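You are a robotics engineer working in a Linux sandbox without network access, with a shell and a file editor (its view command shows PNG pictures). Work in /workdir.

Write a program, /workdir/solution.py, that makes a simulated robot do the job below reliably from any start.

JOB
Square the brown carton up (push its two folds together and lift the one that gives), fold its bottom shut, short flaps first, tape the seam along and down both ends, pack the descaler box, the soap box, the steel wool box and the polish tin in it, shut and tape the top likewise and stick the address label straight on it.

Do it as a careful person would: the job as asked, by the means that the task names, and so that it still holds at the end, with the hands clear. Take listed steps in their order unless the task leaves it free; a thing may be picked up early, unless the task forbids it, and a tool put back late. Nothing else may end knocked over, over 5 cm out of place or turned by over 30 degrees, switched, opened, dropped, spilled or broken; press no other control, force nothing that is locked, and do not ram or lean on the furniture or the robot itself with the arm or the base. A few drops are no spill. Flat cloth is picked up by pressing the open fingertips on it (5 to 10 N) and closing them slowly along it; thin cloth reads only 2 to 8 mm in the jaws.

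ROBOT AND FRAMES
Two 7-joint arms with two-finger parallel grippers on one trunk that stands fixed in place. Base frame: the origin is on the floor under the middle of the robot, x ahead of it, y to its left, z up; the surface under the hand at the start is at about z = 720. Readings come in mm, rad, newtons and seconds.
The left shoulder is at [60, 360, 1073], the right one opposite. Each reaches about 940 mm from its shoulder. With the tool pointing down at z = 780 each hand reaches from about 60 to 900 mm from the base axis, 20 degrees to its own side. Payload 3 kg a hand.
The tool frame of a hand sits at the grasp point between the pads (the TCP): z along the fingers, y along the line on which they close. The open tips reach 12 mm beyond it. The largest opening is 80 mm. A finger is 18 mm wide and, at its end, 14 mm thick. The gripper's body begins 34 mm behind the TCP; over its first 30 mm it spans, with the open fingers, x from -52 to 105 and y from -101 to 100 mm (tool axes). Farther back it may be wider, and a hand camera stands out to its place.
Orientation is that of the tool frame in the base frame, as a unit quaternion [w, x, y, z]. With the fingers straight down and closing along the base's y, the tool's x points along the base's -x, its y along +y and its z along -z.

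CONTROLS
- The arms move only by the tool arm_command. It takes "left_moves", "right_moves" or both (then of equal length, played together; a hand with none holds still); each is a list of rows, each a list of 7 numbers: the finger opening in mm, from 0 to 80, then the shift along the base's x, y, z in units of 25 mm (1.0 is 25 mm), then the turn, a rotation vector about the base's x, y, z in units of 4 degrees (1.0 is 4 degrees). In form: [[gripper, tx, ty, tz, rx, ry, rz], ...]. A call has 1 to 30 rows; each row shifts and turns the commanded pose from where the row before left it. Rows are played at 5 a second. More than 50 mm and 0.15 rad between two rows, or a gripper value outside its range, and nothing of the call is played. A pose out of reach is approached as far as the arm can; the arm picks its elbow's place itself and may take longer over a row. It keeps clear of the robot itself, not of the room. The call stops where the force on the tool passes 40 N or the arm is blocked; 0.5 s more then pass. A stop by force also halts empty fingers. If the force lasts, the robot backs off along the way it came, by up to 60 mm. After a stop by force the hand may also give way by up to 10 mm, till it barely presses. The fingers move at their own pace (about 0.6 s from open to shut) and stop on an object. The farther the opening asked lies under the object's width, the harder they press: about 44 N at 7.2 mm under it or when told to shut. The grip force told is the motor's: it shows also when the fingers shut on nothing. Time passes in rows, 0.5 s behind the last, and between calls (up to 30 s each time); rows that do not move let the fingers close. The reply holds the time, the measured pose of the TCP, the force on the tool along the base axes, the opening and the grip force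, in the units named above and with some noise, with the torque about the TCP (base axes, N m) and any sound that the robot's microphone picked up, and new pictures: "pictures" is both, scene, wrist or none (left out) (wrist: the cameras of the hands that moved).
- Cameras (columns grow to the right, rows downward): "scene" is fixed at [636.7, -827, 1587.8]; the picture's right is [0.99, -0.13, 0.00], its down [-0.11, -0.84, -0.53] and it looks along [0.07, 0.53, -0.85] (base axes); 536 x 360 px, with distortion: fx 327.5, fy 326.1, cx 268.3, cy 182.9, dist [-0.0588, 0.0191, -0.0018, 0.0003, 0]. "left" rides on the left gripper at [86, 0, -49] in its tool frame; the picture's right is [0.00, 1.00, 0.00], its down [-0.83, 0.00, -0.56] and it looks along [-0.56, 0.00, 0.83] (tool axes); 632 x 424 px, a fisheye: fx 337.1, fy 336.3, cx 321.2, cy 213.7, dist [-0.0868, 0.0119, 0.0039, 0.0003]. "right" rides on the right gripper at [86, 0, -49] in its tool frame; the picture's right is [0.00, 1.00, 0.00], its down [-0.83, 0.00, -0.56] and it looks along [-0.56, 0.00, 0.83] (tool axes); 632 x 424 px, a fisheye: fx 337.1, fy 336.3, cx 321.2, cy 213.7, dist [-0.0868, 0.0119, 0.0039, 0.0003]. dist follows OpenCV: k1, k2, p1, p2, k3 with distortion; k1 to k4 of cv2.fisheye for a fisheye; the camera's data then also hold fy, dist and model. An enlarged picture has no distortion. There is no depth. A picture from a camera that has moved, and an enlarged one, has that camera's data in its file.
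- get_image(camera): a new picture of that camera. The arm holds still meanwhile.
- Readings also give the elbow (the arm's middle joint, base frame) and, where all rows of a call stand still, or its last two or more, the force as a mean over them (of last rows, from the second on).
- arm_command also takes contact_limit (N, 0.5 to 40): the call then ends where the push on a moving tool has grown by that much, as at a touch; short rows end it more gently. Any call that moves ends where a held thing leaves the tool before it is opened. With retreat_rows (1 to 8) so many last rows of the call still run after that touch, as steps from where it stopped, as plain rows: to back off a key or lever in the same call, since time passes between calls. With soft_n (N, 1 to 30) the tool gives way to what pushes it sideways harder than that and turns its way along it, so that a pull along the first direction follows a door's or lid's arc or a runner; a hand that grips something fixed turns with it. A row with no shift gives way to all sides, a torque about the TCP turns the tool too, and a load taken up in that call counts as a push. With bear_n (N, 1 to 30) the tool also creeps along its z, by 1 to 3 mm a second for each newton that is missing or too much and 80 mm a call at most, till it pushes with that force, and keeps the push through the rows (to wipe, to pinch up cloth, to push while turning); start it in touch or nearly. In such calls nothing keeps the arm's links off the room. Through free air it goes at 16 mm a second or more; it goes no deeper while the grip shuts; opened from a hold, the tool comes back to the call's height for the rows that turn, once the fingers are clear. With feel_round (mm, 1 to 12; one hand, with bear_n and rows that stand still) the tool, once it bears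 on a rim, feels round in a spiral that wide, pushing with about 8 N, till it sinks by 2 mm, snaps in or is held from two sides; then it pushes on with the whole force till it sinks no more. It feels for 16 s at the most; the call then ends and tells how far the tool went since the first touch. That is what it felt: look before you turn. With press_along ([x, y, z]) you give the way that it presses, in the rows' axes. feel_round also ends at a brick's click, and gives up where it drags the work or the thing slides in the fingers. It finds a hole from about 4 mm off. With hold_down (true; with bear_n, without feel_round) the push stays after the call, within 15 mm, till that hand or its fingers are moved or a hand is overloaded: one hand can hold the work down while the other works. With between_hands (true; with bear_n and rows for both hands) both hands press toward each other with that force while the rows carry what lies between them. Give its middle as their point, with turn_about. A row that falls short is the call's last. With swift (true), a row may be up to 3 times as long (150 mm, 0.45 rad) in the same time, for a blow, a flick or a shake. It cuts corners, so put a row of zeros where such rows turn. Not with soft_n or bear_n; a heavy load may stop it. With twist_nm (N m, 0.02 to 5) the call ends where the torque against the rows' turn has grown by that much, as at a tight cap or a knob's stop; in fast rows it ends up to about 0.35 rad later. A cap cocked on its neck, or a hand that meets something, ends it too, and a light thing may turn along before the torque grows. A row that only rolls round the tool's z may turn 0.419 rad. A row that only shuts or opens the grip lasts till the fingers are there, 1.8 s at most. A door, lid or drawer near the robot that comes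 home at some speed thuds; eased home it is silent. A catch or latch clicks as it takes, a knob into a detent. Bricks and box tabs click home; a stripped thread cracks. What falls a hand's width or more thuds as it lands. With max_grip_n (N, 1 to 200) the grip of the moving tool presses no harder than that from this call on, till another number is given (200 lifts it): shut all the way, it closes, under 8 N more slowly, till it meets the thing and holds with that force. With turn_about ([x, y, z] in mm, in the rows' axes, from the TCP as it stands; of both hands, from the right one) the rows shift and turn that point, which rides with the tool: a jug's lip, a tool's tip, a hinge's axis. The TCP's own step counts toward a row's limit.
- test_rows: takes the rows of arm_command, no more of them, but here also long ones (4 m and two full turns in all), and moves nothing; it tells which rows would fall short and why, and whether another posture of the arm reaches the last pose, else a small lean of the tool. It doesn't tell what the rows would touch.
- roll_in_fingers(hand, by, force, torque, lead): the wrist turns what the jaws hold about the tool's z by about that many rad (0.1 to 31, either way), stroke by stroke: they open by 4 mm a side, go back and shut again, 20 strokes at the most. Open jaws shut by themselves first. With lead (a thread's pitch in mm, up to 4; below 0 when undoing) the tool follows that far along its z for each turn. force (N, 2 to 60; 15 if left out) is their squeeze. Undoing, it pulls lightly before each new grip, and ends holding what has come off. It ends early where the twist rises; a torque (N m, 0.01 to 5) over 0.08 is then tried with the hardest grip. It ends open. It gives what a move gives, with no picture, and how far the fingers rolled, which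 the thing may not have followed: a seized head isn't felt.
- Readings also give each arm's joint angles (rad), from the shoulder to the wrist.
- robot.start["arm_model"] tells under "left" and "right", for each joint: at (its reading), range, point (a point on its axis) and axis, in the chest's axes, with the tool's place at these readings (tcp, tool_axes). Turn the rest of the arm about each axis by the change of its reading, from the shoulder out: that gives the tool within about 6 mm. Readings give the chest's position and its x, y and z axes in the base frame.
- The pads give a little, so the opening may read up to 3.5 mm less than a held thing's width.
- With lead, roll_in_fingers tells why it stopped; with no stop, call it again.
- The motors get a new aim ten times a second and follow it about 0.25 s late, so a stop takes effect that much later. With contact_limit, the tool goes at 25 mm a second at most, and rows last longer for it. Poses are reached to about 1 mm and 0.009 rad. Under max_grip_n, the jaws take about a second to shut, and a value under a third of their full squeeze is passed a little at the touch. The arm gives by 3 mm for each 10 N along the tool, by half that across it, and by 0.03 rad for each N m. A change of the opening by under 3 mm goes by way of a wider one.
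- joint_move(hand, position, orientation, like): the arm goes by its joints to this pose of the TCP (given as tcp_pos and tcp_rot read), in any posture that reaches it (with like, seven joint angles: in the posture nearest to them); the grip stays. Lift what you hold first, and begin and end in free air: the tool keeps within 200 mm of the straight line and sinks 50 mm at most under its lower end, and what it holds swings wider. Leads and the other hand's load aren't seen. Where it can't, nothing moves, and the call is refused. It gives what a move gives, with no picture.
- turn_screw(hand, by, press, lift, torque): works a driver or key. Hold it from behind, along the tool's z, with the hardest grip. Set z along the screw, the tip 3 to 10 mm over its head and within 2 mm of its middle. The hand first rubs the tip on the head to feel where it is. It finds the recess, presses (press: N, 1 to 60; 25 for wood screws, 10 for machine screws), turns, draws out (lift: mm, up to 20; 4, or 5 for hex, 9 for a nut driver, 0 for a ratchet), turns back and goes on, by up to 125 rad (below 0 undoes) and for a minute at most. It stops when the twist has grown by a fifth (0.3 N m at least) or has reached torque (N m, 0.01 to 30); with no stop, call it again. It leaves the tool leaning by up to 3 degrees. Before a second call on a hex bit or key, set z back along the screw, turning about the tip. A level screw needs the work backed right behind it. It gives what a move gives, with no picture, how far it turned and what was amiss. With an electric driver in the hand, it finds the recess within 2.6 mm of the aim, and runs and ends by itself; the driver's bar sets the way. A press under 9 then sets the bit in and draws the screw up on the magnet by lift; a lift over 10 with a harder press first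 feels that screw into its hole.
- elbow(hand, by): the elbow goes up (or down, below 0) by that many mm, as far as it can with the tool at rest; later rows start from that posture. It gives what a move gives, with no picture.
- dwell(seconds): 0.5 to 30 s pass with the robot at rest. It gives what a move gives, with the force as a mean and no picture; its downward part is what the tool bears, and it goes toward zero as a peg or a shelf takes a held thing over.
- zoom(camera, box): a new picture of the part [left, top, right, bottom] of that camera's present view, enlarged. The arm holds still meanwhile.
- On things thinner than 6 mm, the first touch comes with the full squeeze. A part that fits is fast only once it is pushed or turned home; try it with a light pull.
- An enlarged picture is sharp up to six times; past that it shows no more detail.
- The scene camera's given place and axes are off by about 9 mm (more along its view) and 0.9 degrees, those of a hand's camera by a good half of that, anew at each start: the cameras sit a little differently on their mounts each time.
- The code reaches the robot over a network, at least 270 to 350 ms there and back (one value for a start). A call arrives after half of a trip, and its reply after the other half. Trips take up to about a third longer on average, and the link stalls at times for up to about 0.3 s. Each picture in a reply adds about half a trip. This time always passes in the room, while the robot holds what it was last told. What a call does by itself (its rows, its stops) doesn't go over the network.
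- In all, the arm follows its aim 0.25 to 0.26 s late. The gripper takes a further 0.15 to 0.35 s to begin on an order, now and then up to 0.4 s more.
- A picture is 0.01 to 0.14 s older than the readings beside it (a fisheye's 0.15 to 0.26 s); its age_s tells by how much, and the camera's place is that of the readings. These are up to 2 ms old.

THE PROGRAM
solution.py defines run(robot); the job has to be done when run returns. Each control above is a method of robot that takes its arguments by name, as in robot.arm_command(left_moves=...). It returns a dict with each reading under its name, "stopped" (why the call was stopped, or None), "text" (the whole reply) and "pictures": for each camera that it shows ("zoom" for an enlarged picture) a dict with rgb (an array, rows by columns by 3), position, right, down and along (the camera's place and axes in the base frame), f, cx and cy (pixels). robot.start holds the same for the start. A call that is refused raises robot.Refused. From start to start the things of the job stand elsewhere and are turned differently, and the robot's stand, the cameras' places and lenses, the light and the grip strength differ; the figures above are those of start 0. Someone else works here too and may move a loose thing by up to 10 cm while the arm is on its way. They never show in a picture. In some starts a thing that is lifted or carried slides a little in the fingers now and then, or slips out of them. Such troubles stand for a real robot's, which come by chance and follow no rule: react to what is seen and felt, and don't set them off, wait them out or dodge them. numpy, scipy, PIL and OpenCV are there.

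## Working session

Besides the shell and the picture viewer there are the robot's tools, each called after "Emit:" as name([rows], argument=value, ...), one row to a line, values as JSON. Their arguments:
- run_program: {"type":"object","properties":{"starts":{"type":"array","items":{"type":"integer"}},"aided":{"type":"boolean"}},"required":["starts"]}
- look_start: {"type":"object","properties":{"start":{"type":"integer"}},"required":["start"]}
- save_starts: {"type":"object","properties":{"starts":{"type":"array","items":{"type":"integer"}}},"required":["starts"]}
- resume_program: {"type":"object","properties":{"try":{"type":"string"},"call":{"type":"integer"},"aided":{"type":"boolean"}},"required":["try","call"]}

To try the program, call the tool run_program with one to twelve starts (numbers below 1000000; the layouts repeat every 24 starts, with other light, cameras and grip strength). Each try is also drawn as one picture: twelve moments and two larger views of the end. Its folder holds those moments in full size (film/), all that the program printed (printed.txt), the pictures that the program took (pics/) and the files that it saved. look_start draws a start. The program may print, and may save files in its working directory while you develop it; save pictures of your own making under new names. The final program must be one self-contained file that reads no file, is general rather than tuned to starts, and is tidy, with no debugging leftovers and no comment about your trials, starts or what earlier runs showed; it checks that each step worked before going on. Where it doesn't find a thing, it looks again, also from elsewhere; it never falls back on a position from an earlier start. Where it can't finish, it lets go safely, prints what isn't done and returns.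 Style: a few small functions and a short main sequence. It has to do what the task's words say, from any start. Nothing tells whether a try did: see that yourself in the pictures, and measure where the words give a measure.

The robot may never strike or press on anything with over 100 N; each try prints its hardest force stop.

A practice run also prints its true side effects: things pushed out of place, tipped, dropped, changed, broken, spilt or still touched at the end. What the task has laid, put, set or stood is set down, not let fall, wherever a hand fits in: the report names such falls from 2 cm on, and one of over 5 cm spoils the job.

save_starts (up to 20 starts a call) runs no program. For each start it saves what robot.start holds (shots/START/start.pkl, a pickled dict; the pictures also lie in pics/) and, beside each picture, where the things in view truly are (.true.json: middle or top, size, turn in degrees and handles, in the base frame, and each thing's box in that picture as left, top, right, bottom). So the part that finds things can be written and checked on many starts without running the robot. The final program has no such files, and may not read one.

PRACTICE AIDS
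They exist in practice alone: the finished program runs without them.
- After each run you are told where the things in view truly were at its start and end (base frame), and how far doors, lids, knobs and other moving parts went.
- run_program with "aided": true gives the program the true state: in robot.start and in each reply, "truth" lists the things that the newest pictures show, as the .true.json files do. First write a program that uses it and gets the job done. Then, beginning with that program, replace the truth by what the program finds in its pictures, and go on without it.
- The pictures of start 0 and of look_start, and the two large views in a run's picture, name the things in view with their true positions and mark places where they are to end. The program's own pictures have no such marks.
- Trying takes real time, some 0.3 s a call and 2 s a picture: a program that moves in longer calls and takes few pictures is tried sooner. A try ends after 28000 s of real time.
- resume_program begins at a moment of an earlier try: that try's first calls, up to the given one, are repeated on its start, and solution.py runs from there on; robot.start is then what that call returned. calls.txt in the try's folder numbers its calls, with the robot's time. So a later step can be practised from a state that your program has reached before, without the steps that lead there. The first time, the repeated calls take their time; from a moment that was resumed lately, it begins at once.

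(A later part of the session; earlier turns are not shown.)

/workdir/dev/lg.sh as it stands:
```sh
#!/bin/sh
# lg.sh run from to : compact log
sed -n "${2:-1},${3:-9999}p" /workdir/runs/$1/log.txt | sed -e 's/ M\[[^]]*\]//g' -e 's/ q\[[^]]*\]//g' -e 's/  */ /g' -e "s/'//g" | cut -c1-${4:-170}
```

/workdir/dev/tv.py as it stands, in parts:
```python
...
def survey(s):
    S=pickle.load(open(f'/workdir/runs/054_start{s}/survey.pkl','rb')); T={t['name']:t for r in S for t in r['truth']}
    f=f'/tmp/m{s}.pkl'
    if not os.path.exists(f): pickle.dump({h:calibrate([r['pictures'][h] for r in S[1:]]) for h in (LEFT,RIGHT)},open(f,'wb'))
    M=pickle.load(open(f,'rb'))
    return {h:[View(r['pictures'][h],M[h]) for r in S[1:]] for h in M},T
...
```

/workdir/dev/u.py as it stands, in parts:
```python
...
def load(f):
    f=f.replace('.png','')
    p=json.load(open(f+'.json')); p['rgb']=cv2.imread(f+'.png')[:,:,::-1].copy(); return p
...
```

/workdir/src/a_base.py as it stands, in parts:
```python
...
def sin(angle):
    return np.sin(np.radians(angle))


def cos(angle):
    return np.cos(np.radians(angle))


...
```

View /workdir/view/h.png

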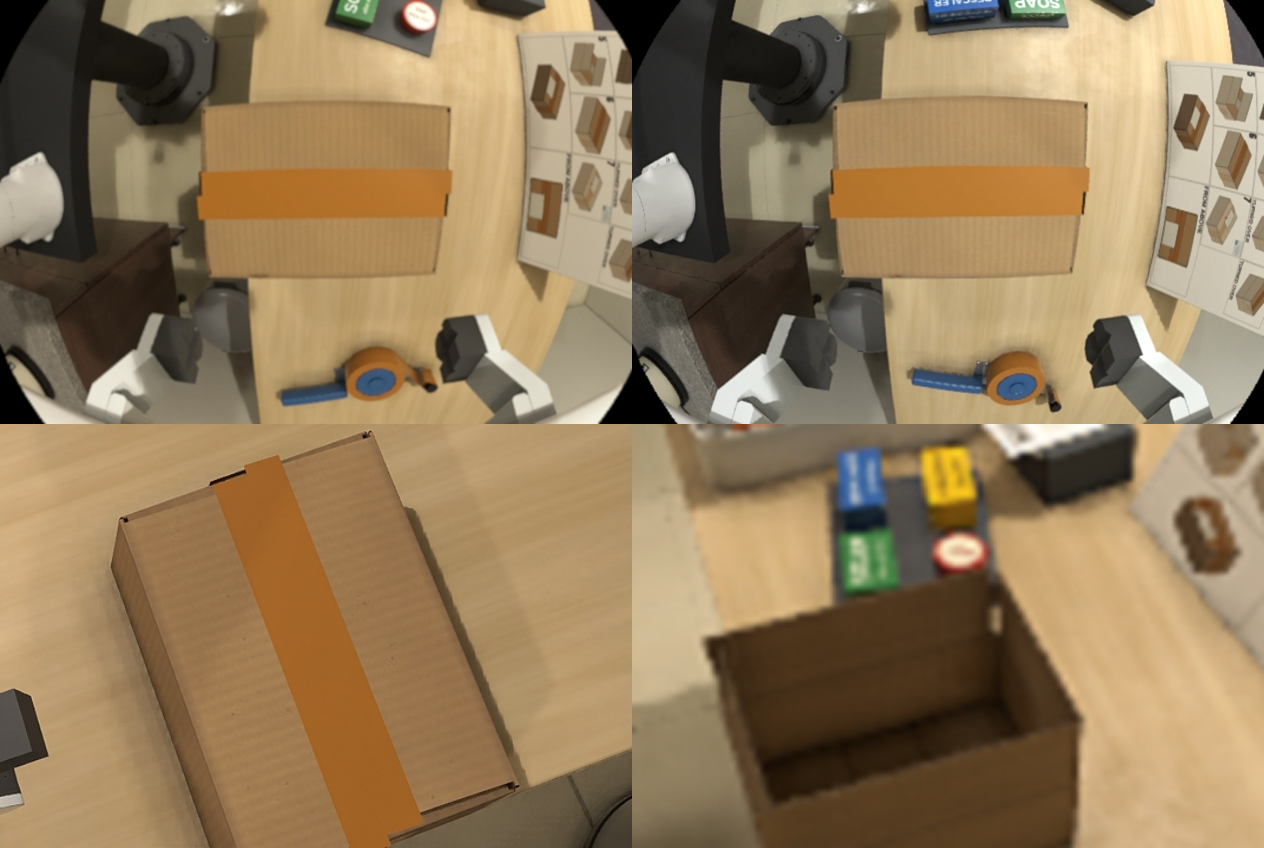

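```bash
cd /workdir && a=$(grep -n "===== 4" runs/062_start9/log.txt | cut -d: -f1); b=$(grep -n "===== 5" runs/062_start9/log.txt | cut -d: -f1); dev/lg.sh 062_start9 $a $b 150 | grep -v "ERR(.*)$" | grep -E "plan|in hand|goods|STOP|TXT|box \(|OVERR|MISS|lower_in:12(0|1)[0-9]|touch" | cut -c1-210; grep -n "good " runs/062_start9/log.txt | cut -c1-100 | sed -n 5,60p
```

```text
===== 4 pack the goods after call 181
 plan polish tin right 0 16 [0.26, 0.0, -0.97] None
 in hand True [ 0.5 0.1 12.2] 0 want [ 0.1 0. 12.5]
 box ((627.0,-312.8/-0.7 s0.46), [0.0, 12.0]) ([626.0, -225.0, 772.0], -1.0, 90) {leftT: 12, backwall: 92, frontB: 90, backB: 90}
196 502s carry_in/lower_in:1194 r[636,-356,757] F[-6,1,-1] g52.8 touch TXT [the right forearm leant on something, up to 43 N]
197 505s carry_in/lower_in:1197 r[637,-355,759] F[-1,0,-1] g61.9 TXT [the right forearm leant on something, up to 21 N]
198 509s carry_in/lower_in:1198 r[626,-312,1055] F[-1,0,-1] g61.9 TXT [the right forearm leant on something, up to 6 N]
199 510s pack_goods/pack:1251 r[626,-312,1055] F[0,0,0] g61.9 
 box ((628.6,-312.8/-0.3 s0.46), [0.0, 6.0]) ([625.0, -225.0, 772.0], -1.0, 90) {leftT: 9, backwall: 92, backB: 90, frontB: 90}
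 goods [9.0, -44.0, -70.0] [(poli, [6.0, -46.0, -79.0], 172.0, 0)]
 plan steel wool box right 0 25 [0.0, 0.0, -1.0] None
 in hand True [-7.5 -0.1 15.6] 0 want [-7. 0. 16.]
211 532s pack/carry_in:1235 r[722,47,991] F[0,0,0] g1.9 STOP row 6 (right hand): the held thing left the tool; the commanded pose is now the measured 
215 538s pack_goods/back_off:387 J r[560,47,1080] F[0,1,0] g14.1 
 plan steel wool box right 0 25 [0.0, 0.0, -1.0] None
 in hand True [-5.7 -0.1 15.9] 0 want [-7. 0. 16.]
224 555s pack/carry_in:1235 r[724,44,991] F[0,0,1] g9.2 STOP row 6 (right hand): the held thing left the tool; the commanded pose is now the measured 
228 562s pack_goods/back_off:387 J r[560,44,1080] F[-1,-1,0] g21.4 
 plan steel wool box right 0 25 [0.0, 0.0, -1.0] None
 in hand True [-7.7 -0. 16.7] 0 want [-7. 0. 16.]
 box ((633.6,-309.8/0.6 s0.50), [1.5, 3.0]) ([625.0, -225.0, 772.0], -1.0, 90) {leftT: 9, backwall: 92, frontB: 90, backB: 90}
243 596s carry_in/lower_in:1194 r[652,-284,765] F[1,0,0] g49.4 touch 
246 603s pack_goods/pack:1251 r[633,-310,1060] F[0,0,0] g58.4 
 box ((635.6,-310.2/-2.7 s0.51), [0.0, 7.5]) ([634.0, -222.0, 772.0], -3.0, 90) {leftT: 9, backwall: 92, backB: 90, frontB: 90}
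 goods [13.0, 16.0, -58.0] [(poli, [6.0, -46.0, -79.0], 170.0, 0), (stee, [13.0, 35.0, -71.0], 91.0, 5)]
 box ((636.0,-309.6/-2.9 s0.48), [0.0, 7.5]) ([634.0, -222.0, 772.0], -3.0, 90) {leftT: 9, backwall: 92, frontB: 90, backB: 90}
 goods [13.0, 16.0, -58.0] [(poli, [5.0, -46.0, -79.0], 170.0, 0), (stee, [12.0, 34.0, -71.0], 91.0, 5)]
253 614s pack_goods/push_to_far_end:1212 r[608,-282,793] F[0,0,0] g0.2 
254 616s pack_goods/push_to_far_end:1213 r[609,-281,766] F[0,0,0] g0.2 touch 
255 620s pack_goods/push_to_far_end:1215 r[636,-284,1060] F[0,0,0] g39.9 
 box ((636.0,-310.0/-2.7 s0.51), [0.0, 7.5]) ([634.0, -222.0, 772.0], -3.0, 90) {leftT: 9, backwall: 92, backB: 90, frontB: 90}
 goods [53.0, 80.0, -58.0] [(poli, [5.0, -46.0, -79.0], 170.0, 0), (stee, [53.0, 32.0, -70.0], 88.0, 0)]
259 628s pack_goods/push_to_far_end:1212 r[640,-282,794] F[0,0,0] g0.1 
260 630s pack_goods/push_to_far_end:1213 r[642,-284,764] F[0,-1,-1] g0.1 
261 634s pack_goods/push_to_far_end:1214 r[649,-284,763] F[-1,-1,0] g71.9 
262 638s pack_goods/push_to_far_end:1215 r[638,-285,1060] F[0,0,0] g39.9 
 box ((637.0,-309.8/-2.8 s0.49), [0.0, 7.5]) ([635.0, -222.0, 772.0], -3.0, 90) {leftT: 9, backwall: 92, backB: 90, frontB: 90}
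 goods None [(poli, [4.0, -46.0, -79.0], 170.0, 0), (stee, [88.0, 33.0, -70.0], 89.0, 0)]
 box ((637.0,-309.4/-2.9 s0.49), [0.0, 7.5]) ([635.0, -222.0, 772.0], -3.0, 90) {leftT: 9, backwall: 92, frontB: 90, backB: 90}
 goods [113.0, 16.0, -58.0] [(poli, [4.0, -46.0, -79.0], 170.0, 0), (stee, [87.0, 33.0, -70.0], 89.0, 0)]
 plan soap box right 0 16 [0.0, 0.31, -0.95] (623.0,88.0/-4.6 s0.00)
 in hand True [-10.6 -0.7 13.3] 0 want [-10. 0. 12.]
278 665s relay/put_down:1169 r[613,84,755] F[0,-1,-1] g57.9 touch 
 plan soap box right 0 16 [0.0, 0.0, -1.0] None
 in hand True [-9.2 0.7 10. ] 0 want [-10. 0. 12.]
 box ((637.0,-310.4/-2.5 s0.47), [0.0, 7.5]) ([635.0, -222.0, 772.0], -3.0, 90) {leftT: 9, backwall: 92, backB: 90, frontB: 90}
297 704s carry_in/lower_in:1194 r[641,-284,752] F[1,1,-1] g54.0 touch 
300 712s pack_goods/pack:1251 r[638,-310,1060] F[0,0,0] g63.0 
 box ((636.8,-310.2/-2.8 s0.48), [0.0, 7.5]) ([635.0, -222.0, 772.0], -3.0, 90) {leftT: 9, backwall: 92, backB: 90, frontB: 90}
 goods [5.0, 12.0, -69.0] [(poli, [4.0, -46.0, -79.0], 170.0, 0), (stee, [88.0, 33.0, -70.0], 89.0, 0), (soap, [2.0, 35.0, -78.0], 87.0, 0)]
 plan descaler box left 0 30 [0.0, 0.1, -0.99] (707.0,88.0/-2.9 s0.00)
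 in hand True [-5.3 -1.8 17.9] 0 want [-5. -0.5 17. ]
314 738s relay/put_down:1169 l[702,87,769] F[0,1,-1] g46.2 touch 
 plan descaler box right 0 30 [0.1, 0.0, -0.99] None
 in hand True [-4.3 0.1 17.1] 0 want [-4.4 0. 17.5]
328 766s lower_in/find_open:714 r[637,-297,1068] F[-1,-1,0] g5.8 STOP row 13 (right hand): the held thing left the tool; the commanded pose is now the
 MISS find_open stopped in row 13 (right hand): the held thing left the tool; the commanded pose is now the measured one
 OVERRIDDEN
335 784s pack_goods/pack:1251 r[632,-311,1060] F[0,0,-1] g10.1 
 box ((636.8,-311.6/-2.8 s0.49), [0.0, 7.5]) ([635.0, -224.0, 772.0], -3.0, 90) {leftT: 9, backwall: 92, frontB: 90, backB: 90}
 goods None [(poli, [5.0, -46.0, -79.0], 170.0, 0), (stee, [88.0, 34.0, -70.0], 89.0, 0), (soap, [1.0, 36.0, -78.0], 88.0, 0)]
339 791s pack/find_goods:561 r[600,0,1040] F[0,0,0] g79.7 
 plan descaler box right 0 30 [0.0, 0.0, -1.0] None
 in hand True [-4. 0.2 15.9] 180 want [-5. 0. 17.]
 box ((640.4,-309.8/-1.3 s0.48), [1.5, 3.0]) ([635.0, -224.0, 772.0], -3.0, 90) {leftT: 9, backwall: 92, frontB: 90, backB: 90}
355 828s carry_in/lower_in:1194 r[643,-284,797] F[0,1,0] g44.8 touch 
358 834s pack_goods/pack:1251 r[640,-310,1060] F[0,1,0] g53.9 
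 box ((636.4,-311.4/-2.6 s0.50), [0.0, 7.5]) ([635.0, -224.0, 772.0], -3.0, 90) {leftT: 9, backwall: 92, frontB: 90, backB: 90, rightB: 90}
 goods [5.0, 32.0, -22.0] [(poli, [5.0, -46.0, -79.0], 170.0, 0), (stee, [88.0, 33.0, -70.0], 89.0, 0), (soap, [2.0, 35.0, -78.0], 88.0, 0), (desc, [5
198:   good polish tin (620.0,55.6/0.0 s0.00) ERR(0.0,-0.4/0.0)
221:   good steel wool box (729.6,46.8/-4.5 s0.00) ERR(0.6,-1.2/0.5)
235:   good steel wool box (730.0,44.0/-4.5 s0.00) ERR(0.0,0.0/0.5)
249:   good steel wool box (729.0,42.2/-4.0 s0.00) ERR(0.0,-0.8/-0.0)
295:   good soap box (627.4,147.0/-4.9 s0.00) ERR(0.4,-1.0/0.1)
310:   good soap box (624.0,85.6/-4.1 s0.00) ERR(0.0,-1.4/0.9)
334:   good descaler box (737.4,138.4/-5.0 s0.00) ERR(0.4,-0.6/0.0)
349:   good descaler box (707.4,86.8/-2.1 s0.00) ERR(0.4,-0.2/0.9)
371:   good descaler box (663.4,-50.0/-64.1 s0.00) ERR(-0.6,0.0/-0.1)
375:   good descaler box (664.0,-50.2/-64.1 s0.00) ERR(0.0,-0.2/-0.1)
```

```bash
cd /workdir && grep -h "leant" runs/058*/log.txt runs/062*/log.txt | sed -e 's/ M\[[^]]*\]//g' -e 's/ q\[[^]]*\]//g' | cut -c1-170; ls runs/062_start4; head -c 600 runs/062_start4/calls.txt; sed -n 122,128p runs/062_start4/calls.txt | cut -c1-200; grep -n "gun in hand" runs/062_start12/log.txt; cat dev/gun2.py | head -30
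```

```text
198 508s carry_in/lower_in:1147  r[633,-426,758] F[-4,2,-2] g53.1 STOP row 9 (right hand): the arm was blocked (forearm on something outside); the commanded pos TXT ['the
199 510s carry_in/lower_in:1150  r[633,-426,758] F[1,0,0] g62.2  TXT ['the right forearm leant on something, up to 14 N']
200 514s carry_in/lower_in:1151  r[625,-380,1058] F[0,0,0] g62.2  TXT ['the right forearm leant on something, up to 6 N']
235 615s carry_in/lower_in:1147  r[633,-354,754] F[1,0,0] g52.9 touch TXT ['the right forearm leant on something, up to 20 N']
85 236s square_up/withdraw:380  r[450,-383,958] F[-1,0,0] g11.6 STOP row 7 (right hand): the arm was blocked (forearm on something outside); the commanded pos TXT ['the r
86 238s withdraw:378  r[450,-383,957] F[0,0,0] g24.3  TXT ['the right forearm leant on something, up to 21 N']
87 239s withdraw:379  r[450,-382,956] F[1,0,1] g24.3 STOP row 1 (right hand): the arm was blocked (forearm on something outside); the commanded pos TXT ['the right forear
88 242s withdraw:378  l[481,262,1078] F[0,0,0] g12.0  TXT ['the right forearm leant on something, up to 24 N']
89 243s withdraw:379  l[480,263,1124] F[0,0,-1] g12.0  TXT ['the right forearm leant on something, up to 24 N']
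90 244s withdraw:380  l[480,263,1124] F[1,1,0] g12.0  TXT ['the right forearm leant on something, up to 23 N']
196 516s carry_in/lower_in:1194  r[634,-358,756] F[-3,1,-2] g52.8 touch TXT ['the right forearm leant on something, up to 45 N']
197 518s carry_in/lower_in:1197  r[632,-358,755] F[-1,0,0] g61.7  TXT ['the right forearm leant on something, up to 14 N']
211 540s carry_in/lower_in:1194  r[634,-358,756] F[-4,2,-2] g52.8 touch TXT ['the right forearm leant on something, up to 45 N']
212 542s carry_in/lower_in:1197  r[635,-358,757] F[0,0,0] g61.8  TXT ['the right forearm leant on something, up to 13 N']
213 547s carry_in/lower_in:1198  r[626,-310,1057] F[0,0,0] g61.8  TXT ['the right forearm leant on something, up to 9 N']
196 502s carry_in/lower_in:1194  r[636,-356,757] F[-6,1,-1] g52.8 touch TXT ['the right forearm leant on something, up to 43 N']
197 505s carry_in/lower_in:1197  r[637,-355,759] F[-1,0,-1] g61.9  TXT ['the right forearm leant on something, up to 21 N']
198 509s carry_in/lower_in:1198  r[626,-312,1055] F[-1,0,-1] g61.9  TXT ['the right forearm leant on something, up to 6 N']
calls.txt
film
film.png
log.txt
looks.pkl
pics
printed.txt
solution.py
state0.pkl
state1.pkl
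state2.pkl
1 1.0 s arm_command
2 4.7 s arm_command
3 7.6 s arm_command
4 11.7 s arm_command
5 15.7 s arm_command
6 19.8 s arm_command
7 26.6 s arm_command
8 26.9 s get_image
9 32.1 s arm_command
10 32.5 s get_image
11 40.8 s arm_command
12 41.1 s get_image
13 44.3 s arm_command
14 44.7 s get_image
15 48.4 s arm_command
16 48.9 s get_image
17 51.5 s arm_command
18 51.9 s get_image
19 55.9 s arm_command
20 59.2 s arm_command
21 60.7 s arm_command
22 63.0 s arm_command
23 65.0 s arm_command
24 66.4 s arm_command
25 69.8 s arm_command
26 70.2 s get_image
27 75.1 s arm_command
28 77.8 s arm_command
29 79.8 s 122 328.9 s arm_command
123 332.4 s arm_command
124 335.6 s arm_command
125 336.0 s get_image
126 338.1 s arm_command
127 341.0 s arm_command
128 342.3 s arm_command
133:   gun in hand [29.2 29.8] [ 0.1  0.4 29.3]
138:   gun in hand [28.6 28.3] [ 0.6  0.3 29. ]
376:   gun in hand [28.7 29.1] [ 0.1  0.1 29. ]
381:   gun in hand [23.3 25.2] [ 0.1 -0.3 26.7]
402:   gun in hand [30.1 29.3] [-1.5  0.4 28.9]
417:   gun in hand [30.7 30. ] [-0.3  0.3 27.5]
422:   gun in hand [30.  30.2] [-0.3  0.  27.9]
443:   gun in hand [29.6 28.8] [ 0.6  0.1 28.9]
448:   gun in hand [29. 29.] [ 0.3 -0.2 29.2]
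def run(robot):
    global S
    S = Spy(robot); left, right = Hand(S, LEFT), Hand(S, RIGHT)
    left.move(vec(480, 260, 1080), DOWN)
    def tr(n):
        right.look(); T = dict(S.fresh)
        if n not in T: T = S.scene()
        return T[n]
    G = 'blue tape gun'
    def cycle(n, grip, gap, force, k):
        right.load = False
        right.look(*(overhead(620, -630, 1080) if n == G else overhead(600, -40, 1040))); t = S.fresh[n]
        if t['tilt'] > 8: log('## ', n, 'lies tilted', t['centre'], t['tilt'], t['yaw']); return
        g = Place(*t['centre'][:2], t['yaw'] if n == G else 0); ax = g.axes @ DOWN
        right.move(g(*grip) + 50 * Z, ax, gap); right.move(g(*grip), step=15, tail=1); right.grip(19, 65, force)
        o = [f"f{right.read('finger_force'):.0f}"]
        try:
            for off, step in [(vec(0, 0, 15), 5), (vec(0, 0, 45), 15)] + [(vec(0, 60, 0), 20), (vec(0, -60, 0), 20)] * 2:
                right.shift(off, step=step); t = tr(n); p, R = right.pose()
                o.append(f"{np.round(DOWN @ R.T @ (vec(*t['centre']) - p) + grip).astype(int)[[0, 2]].tolist()}t{t['tilt']}g{right.read('opening'):.0f}f{right.read('finger_force'):.0f}")
            right.touch(-75 * Z)
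        except Stopped as e: o.append('LOST')
        log('## ', n[:9], ' '.join(o).replace(', ', ',')); right.release(gap); right.rise(950)
    try:
        for k in range(4):
            cycle(G, vec(-43, -17, 25), 56, 200, k); cycle(TIN, vec(0, 0, 33), 68, 30, k)
    except Exception as e: log(traceback.format_exc())
```

```bash
cd /workdir && for s in 103 3; do echo S $s; grep -v "^[0-9]* [0-9]*s" runs/060_start$s/log.txt | cut -c1-200 | head -30; done; for s in 103 104 105 100; do echo S $s;  grep -v "^[0-9]* [0-9]*s" runs/059_start$s/log.txt | cut -c1-200 | head -12; done
```

```text
S 103
##  blue tape f23 [-3,26]t0g22f23 [-8,-36]t0g0f18 LOST
##  polish ti f23 [5,21]t0g53f23 [4,21]t0g53f23 [5,21]t0g53f23 [4,21]t0g53f22 [4,21]t0g53f23 [4,22]t0g53f24
##  blue tape f23 [-2,27]t0g22f23 [-2,26]t0g22f23 [-2,26]t0g22f22 [-2,27]t0g22f23 [-2,27]t0g22f23 [-3,27]t0g22f23
##  polish ti f23 [2,25]t0g53f23 [2,25]t0g53f22 [2,25]t0g53f23 [2,26]t0g53f23 [2,26]t0g53f23 [2,26]t0g53f23
##  blue tape f23 [3,29]t0g22f24 [3,28]t0g22f23 [3,28]t0g22f22 [3,29]t0g22f24 [2,29]t0g22f24 [3,28]t0g22f23
##  polish ti f23 [1,22]t0g53f23 [1,23]t0g53f23 [0,23]t0g53f23 [0,22]t0g53f23 [0,23]t0g53f22 [0,22]t0g53f23
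##  blue tape f23 [2,27]t0g22f23 [1,28]t0g22f22 [2,27]t0g22f23 [2,27]t0g22f23 [2,27]t0g22f22 [1,27]t0g22f23
##  polish ti f23 [1,22]t0g53f23 [1,23]t0g53f23 [1,22]t0g53f23 [1,22]t0g53f22 [1,23]t0g53f22 [1,22]t0g53f23
S 3
##  blue tape f25 [0,30]t0g22f25 [0,29]t0g22f25 [0,29]t0g22f25 [-1,29]t0g22f25 [0,28]t0g22f25 [-1,30]t0g22f25
##  polish ti f25 [-1,21]t0g53f25 [-1,20]t0g53f25 [-1,19]t0g53f25 [-1,19]t0g53f25 [-2,19]t0g53f25 [-1,19]t0g53f25
##  blue tape f24 [0,29]t0g22f26 [1,30]t0g22f26 [0,29]t0g22f25 [0,28]t0g22f25 [0,30]t0g22f25 [0,29]t0g22f25
##  polish ti f25 [-1,22]t0g53f25 [-1,22]t0g53f25 [-1,22]t0g53f25 [-1,22]t0g53f25 [-1,22]t0g53f25 [-1,23]t0g53f25
##  blue tape f25 [1,29]t0g22f25 [1,28]t0g22f25 [0,29]t0g22f25 [1,29]t0g22f25 [1,28]t0g22f26 [0,29]t0g22f25
Traceback (most recent call last):
  File "solution.py", line 1442, in run
    cycle(G, vec(-43, -17, 25), 56, 200, k); cycle(TIN, vec(0, 0, 33), 68, 30, k)
                                             ~~~~~^^^^^^^^^^^^^^^^^^^^^^^^^^^^^^^
  File "solution.py", line 1431, in cycle
    right.move(g(*grip) + 50 * Z, ax, gap); right.move(g(*grip), step=15, tail=1); right.grip(19, 65, force)
                                            ~~~~~~~~~~^^^^^^^^^^^^^^^^^^^^^^^^^^^
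  File "solution.py", line 348, in move
    return self.follow([(position, axes, gap)], **options)
           ~~~~~~~~~~~^^^^^^^^^^^^^^^^^^^^^^^^^^^^^^^^^^^^
  File "solution.py", line 345, in follow
    return play({self: path}, **options)
  File "solution.py", line 455, in play
    raise Stopped(stopped)
<run_path>.Stopped: stopped in row 5 (right hand): the force on the tool passed its limit at 40 N (the readings are from after the stop); the commanded pose is now the measured one

S 103
S 104
S 105
S 100
```

```bash
cd /workdir && grep -h -o "out of reach[^]]*" runs/*/log.txt runs/*/printed.txt | sed -e 's/[0-9.]\+/N/g' | sort | uniq -c | sort -rn | head; grep -h "out of reach" runs/05[5-9]*/log.txt runs/06*/log.txt | awk '{print $3}' | sort | uniq -c; grep -h "TXT" runs/05[5-9]*/log.txt runs/06*/log.txt | sed -e 's/.*TXT//' -e 's/[0-9.]\+/N/g' | cut -c1-120 | sort | uniq -c | sort -rn | head -20
```

```text
     38 out of reach, approached as far as the arm can: row N (row N: the arm is stretched; short by N mm and N rad)'
     30 out of reach, approached as far as the arm can: row N (row N: joint N, N at its end (N is at the shoulder); short by N mm and N rad)'
      8 out of reach, approached as far as the arm can: row N (row N: the arm would meet the robot's body; short by N mm and N rad)"
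      2 out of reach, approached as far as the arm can: row N (row N: the arm would meet the robot's body; short by N mm and N rad)
      1 out of reach, approached as far as the arm can: row N (row N: the arm is stretched; short by N mm and N rad)', "right joints allow a turn about the tool's z of: [N, -N
      1 out of reach, approached as far as the arm can: row N (row N: joint N, N at its end (N is at the shoulder); short by N mm and N rad)', 'the right forearm leant on something, up to N N'
      3 draw_in/find_open:705
      5 level_short/find_open:705
      5 level_short/fold_short:745
      5 level_short/fold_short:747
      5 level_short/fold_short:748
      1 make_square/push_folds:608
      4 make_square/push_folds:615
      3 make_square/push_folds:618
      3 make_square/roll_square:641
      1 open_up/push_folds:550
      3 open_up/push_folds:557
      4 run_gun/tape_far_end:931
      4 run_gun/tape_far_end:932
      2 run_gun/tape_far_end:934
      2 run_gun/tape_far_end:939
      3 shut_top/draw_in:724
      2 shut_top/draw_in:725
      2 shut_top/find_open:705
      3 square_up/withdraw:379
      1 square_up/withdraw:380
      2 tape_seam/lay_tape:981
     49  ['heard: rip']
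     30  ['right hand out of reach, approached as far as the arm can: row N (row N: joint N, N at its end (N is at the shoulder)
     21  ['the right forearm leant on something, up to N N']
     21  ['heard: snap']
     14  ['right hand out of reach, approached as far as the arm can: row N (row N: the arm is stretched; short by N mm and N ra
     12  ['left hand out of reach, approached as far as the arm can: row N (row N: the arm is stretched; short by N mm and N rad
     11  ['heard: rip, rip']
      8  ['heard: snap, rip, rip']
      7  ["right hand out of reach, approached as far as the arm can: row N (row N: the arm would meet the robot's body; short b
      6  ['heard: rip, rip, rip, rip, rip']
      5  %s' % [e[:N] for e in ex] if ex else '')
      3  ['heard: thud']
      3  ['heard: snap, rip']
      3  ['heard: rip, rip, rip, rip, rip, rip']
      1  ['heard: rip, rip, rip, rip']
```

```bash
cd /workdir && grep "out of reach" runs/05[5-9]*/log.txt | grep -E "push_folds" | sed -e 's/ M\[[^]]*\]//g' -e 's/ q\[[^]]*\]//g' -e 's/approached as far as the arm can//' | cut -c1-260; grep -n "lean" src/e_square.py
```

```text
runs/056_start0/log.txt:42 89s open_up/push_folds:550  l[608,-249,738] F[0,0,0] g0.1  TXT ['left hand out of reach, : row 1 (row 1: the arm is stretched; short by 4.0 mm and 0.0 rad)']
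runs/056_start0/log.txt:44 92s open_up/push_folds:557  l[609,-247,737] F[0,8,0] g0.1 r[608,-674,738] F[0,-9,0] g0.0  TXT ['left hand out of reach, : row 3 (row 3: the arm is stretched; short by 3.0 mm and 0.0 rad)']
runs/056_start0/log.txt:46 96s open_up/push_folds:557  l[608,-246,736] F[0,20,2] g0.1 r[606,-672,739] F[0,-21,0] g0.0  TXT ['left hand out of reach, : row 1 (row 1: the arm is stretched; short by 4.0 mm and 0.0 rad)']
runs/056_start0/log.txt:47 97s open_up/push_folds:557  l[608,-245,736] F[0,25,3] g0.1 r[605,-671,740] F[0,-26,1] g0.0  TXT ['left hand out of reach, : row 2 (row 2: the arm is stretched; short by 3.0 mm and 0.0 rad)']
runs/057_start0/log.txt:37 94s make_square/push_folds:608  l[621,-241,735] F[0,0,0] g0.0  TXT ['left hand out of reach, : row 1 (row 1: the arm is stretched; short by 11.0 mm and 0.0 rad)']
runs/057_start0/log.txt:39 98s make_square/push_folds:615  l[624,-237,735] F[0,9,2] g0.0 r[597,-664,737] F[0,-8,-1] g0.0  TXT ['left hand out of reach, : row 3 (row 3: the arm is stretched; short by 4.0 mm and 0.0 rad)']
runs/057_start0/log.txt:40 99s make_square/push_folds:615  l[624,-236,735] F[1,16,1] g0.0 r[596,-662,738] F[0,-16,0] g0.0  TXT ['left hand out of reach, : row 3 (row 3: the arm is stretched; short by 4.0 mm and 0.0 rad)']
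runs/057_start0/log.txt:41 100s make_square/push_folds:615  l[624,-236,735] F[2,22,3] g0.0 r[596,-662,738] F[-2,-25,0] g0.0  TXT ['left hand out of reach, : row 3 (row 3: the arm is stretched; short by 4.0 mm and 0.0 rad)']
runs/057_start0/log.txt:42 102s make_square/push_folds:615  l[623,-235,735] F[2,29,4] g0.0 r[596,-661,739] F[-2,-33,0] g0.0  TXT ['left hand out of reach, : row 3 (row 3: the arm is stretched; short by 4.0 mm and 0.0 rad)']
runs/058_start0/log.txt:32 83s make_square/push_folds:618  l[609,-249,736] F[0,8,0] g0.0 r[597,-676,738] F[-1,-8,1] g0.4  TXT ['left hand out of reach, : row 3 (row 3: the arm is stretched; short by 3.0 mm and 0.0 rad)']
runs/058_start0/log.txt:33 84s make_square/push_folds:618  l[609,-247,736] F[0,11,1] g0.0 r[598,-674,738] F[0,-12,0] g0.4  TXT ['left hand out of reach, : row 2 (row 2: the arm is stretched; short by 4.0 mm and 0.0 rad)']
runs/058_start0/log.txt:36 90s make_square/push_folds:618  l[610,-245,736] F[2,30,3] g0.0 r[596,-671,742] F[-2,-32,0] g0.4  TXT ['left hand out of reach, : row 2 (row 2: the arm is stretched; short by 3.0 mm and 0.0 rad)']
139:    lean = np.interp(carton.origin[1], (-380, -320), (15, 0))
142:        play({left: [(carton(0, 135, 14.5 + 13 * sin(lean) + height), carton.axes @ rot(Y, -lean) @ CAMERA_LEFT, 0)],
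```

```bash
cd /workdir && python3 - <<'E'
import glob,json,pickle,numpy as np
G={}
for s in range(24):
    T={}
    for f in glob.glob(f'shots/{s}/pics/*.true.json')+glob.glob(f'shots/{s}/*.true.json'):
        d=json.load(open(f)); d=d if isinstance(d,list) else d.get('things',d)
        for t in d:
            if isinstance(t,dict): T[t['name']]=t
    try:
        for r in pickle.load(open(f'runs/054_start{s}/survey.pkl','rb')):
            for t in r['truth']: T[t['name']]=t
    except Exception: pass
    t=T.get('blue tape gun')
    if t:
        x,y=t['centre'][:2]; a=np.radians(t['yaw']); p=np.array([x-43*np.cos(a)+17*np.sin(a),y-43*np.sin(a)-17*np.cos(a),955])
        print(s,t['centre'],t['yaw'],round(np.linalg.norm(p-(60,-360,1073))))
E
grep -h "gun (" runs/05[5-8]*/log.txt | sort | uniq | head -30 | tr '\n' ' '; python3 - <<'E'
import pickle,numpy as np
S=pickle.load(open('/workdir/shots/0/start.pkl','rb'))
m=S['arm_model']['right']; print({k:(v if k!='joints' else None) for k,v in m.items()} if isinstance(m,dict) else m)
E
sed -n 1,40p dev/kin.py
```

```text
0 [726.0, -752.0, 749.0] 3.0 757
1 [727.0, -653.0, 749.0] 6.0 710
2 [734.0, -639.0, 749.0] -7.0 703
3 [717.0, -694.0, 749.0] 16.0 728
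4 [728.0, -795.0, 749.0] 22.0 797
6 [717.0, -683.0, 749.0] 19.0 725
8 [723.0, -682.0, 749.0] 26.0 735
9 [727.0, -594.0, 749.0] 13.0 691
11 [715.0, -748.0, 749.0] -2.0 742
12 [722.0, -692.0, 749.0] -9.0 715
14 [725.0, -651.0, 749.0] -10.0 699
   gun (716.4,-693.2/16.5 s0.67)    gun (716.4,-693.6/16.4 s0.68)    gun (716.4,-693.6/16.6 s0.67)    gun (718.4,-693.0/17.7 s0.67)    gun (722.0,-691.6/-8.7 s0.72)    gun (722.0,-692.0/-8.8 s0.72)    gun (722.4,-689.0/19.0 s0.68)    gun (726.2,-750.6/3.3 s0.71)    gun (726.6,-751.0/4.0 s0.69)    gun (726.8,-687.4/19.7 s0.68)    gun (727.4,-750.4/3.5 s0.71)    gun (727.4,-751.0/4.2 s0.69)    gun (728.0,-594.0/12.9 s0.73)    gun (728.0,-751.4/4.2 s0.69)    gun (728.4,-596.0/12.9 s0.71)    gun (728.4,-750.4/3.5 s0.70)    gun (729.6,-593.0/13.0 s0.73)    gun (730.0,-592.6/13.1 s0.73)    gun (741.0,-663.6/10.1 s0.70)    gun (741.0,-664.0/10.7 s0.69)    gun (745.0,-784.0/0.7 s0.64)    gun (745.0,-784.4/0.6 s0.65)    gun (745.4,-784.4/-0.4 s0.73) {'at': [-0.26302, -0.16598, 0.00646, 2.47505, 0.00122, 0.8327, -0.25744], 'range': [[-2.86234, 2.86234], [-1.72788, 1.72788], [-2.86234, 2.86234], [0.10472, 3.03687], [-2.86234, 2.86234], [-0.57596, 3.12414], [-3.64774, 2.07694]], 'point': [[60.0, -360.0, 0.0], [60.0, -360.0, 0.0], [9.6, -346.4, 311.7], [88.3, -367.1, 325.3], [416.7, -453.5, 127.9], [416.7, -453.5, 127.9], [501.7, -475.9, 20.9]], 'axis': [[0.0, 0.0, 1.0], [0.26, 0.9656, 0.0], [-0.1596, 0.043, 0.9863], [0.2539, 0.9672, -0.0011], [0.7153, -0.1885, -0.673], [0.2547, 0.967, -0.0001], [-0.0001, -0.0001, -1.0]], 'slides': [False, False, False, False, False, False, False], 'tcp': [501.7, -475.9, -79.1], 'tool_axes': [[-1.0, 0.0, 0.0001], [0.0, 1.0, -0.0001], [-0.0001, -0.0001, -1.0]]}
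import sys,pickle; sys.path.insert(0,'/workdir/dev')
from lib0 import *
_s=pickle.load(open('/workdir/shots/0/start.pkl','rb'))
def rodr(a,t):
    K=np.array([[0,-a[2],a[1]],[a[2],0,-a[0]],[-a[1],a[0],0]]); return np.eye(3)+np.sin(t)*K+(1-np.cos(t))*K@K
class Arm:
    def __init__(s,h):
        m=_s['arm_model'][h]; s.h=h; s.at=A(m['at']); s.lo,s.hi=A(m['range']).T; s.pt=A(m['point'])+A(0,0,1073); s.ax=[unit(a) for a in m['axis']]
        s.tcp=A(m['tcp'])+A(0,0,1073); s.Rt=A(m['tool_axes']).T
    def fk(s,q):
        R=np.eye(3); t=np.zeros(3); P=[];W=[]
        for i in range(7):
            P.append(R@s.pt[i]+t); W.append(R@s.ax[i]); Ri=rodr(s.ax[i],q[i]-s.at[i])
            t=t+R@(s.pt[i]-Ri@s.pt[i]); R=R@Ri
        return R@s.tcp+t,R@s.Rt,np.array(P),np.array(W)
    def ik(s,p,R,q0=None,it=80):
        q=(s.at if q0 is None else A(q0)).copy(); mid=(s.lo+s.hi)/2; half=(s.hi-s.lo)/2
        for k in range(it):
            x,Rx,P,W=s.fk(q); e=np.r_[(A(p)-x)/300,Rot.from_matrix(R@Rx.T).as_rotvec()]
            if np.abs(e).max()<1e-3 and k>8: break
            J=np.vstack([np.cross(W,x-P).T/300,W.T]); w=np.ones(7)
            for _ in range(2):
                Jw=J*w; Ji=Jw.T@np.linalg.inv(Jw@Jw.T+1e-3*np.eye(6)); g=-0.15*((q-mid)/half)**7*(k<it-15)
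                dq=w*(Ji@e+(np.eye(7)-Ji@Jw)@g); w=np.where(((q<=s.lo)&(dq<0))|((q>=s.hi)&(dq>0)),0,w)
            q=np.clip(q+dq*min(1,0.3/max(np.abs(dq).max(),1e-9)),s.lo,s.hi)
        x,Rx,P,W=s.fk(q)
        return q,np.linalg.norm(A(p)-x)+300*np.linalg.norm(Rot.from_matrix(R@Rx.T).as_rotvec())
    def any(s,p,R,n=8):
        rng=np.random.default_rng(0); best=(None,1e9)
        for i in range(n):
            q0=s.at+(rng.normal(size=7)*A(.4,.3,.6,.3,1.2,.8,1.2) if i else 0); q,e=s.ik(p,R,np.clip(q0,s.lo,s.hi))
            if e<best[1]: best=(q,e)
            if e<2: break
        return best
    def margin(s,q): return np.minimum(q-s.lo,s.hi-q).min()
ARM={h:Arm(h) for h in('left','right')}
from scipy.optimize import least_squares
def _solve(s,p,R,q0,w=0.02,near=0):
    mid=(s.lo+s.hi)/2; half=(s.hi-s.lo)/2; q0=np.clip(q0,s.lo+1e-3,s.hi-1e-3)
    def f(q):
```

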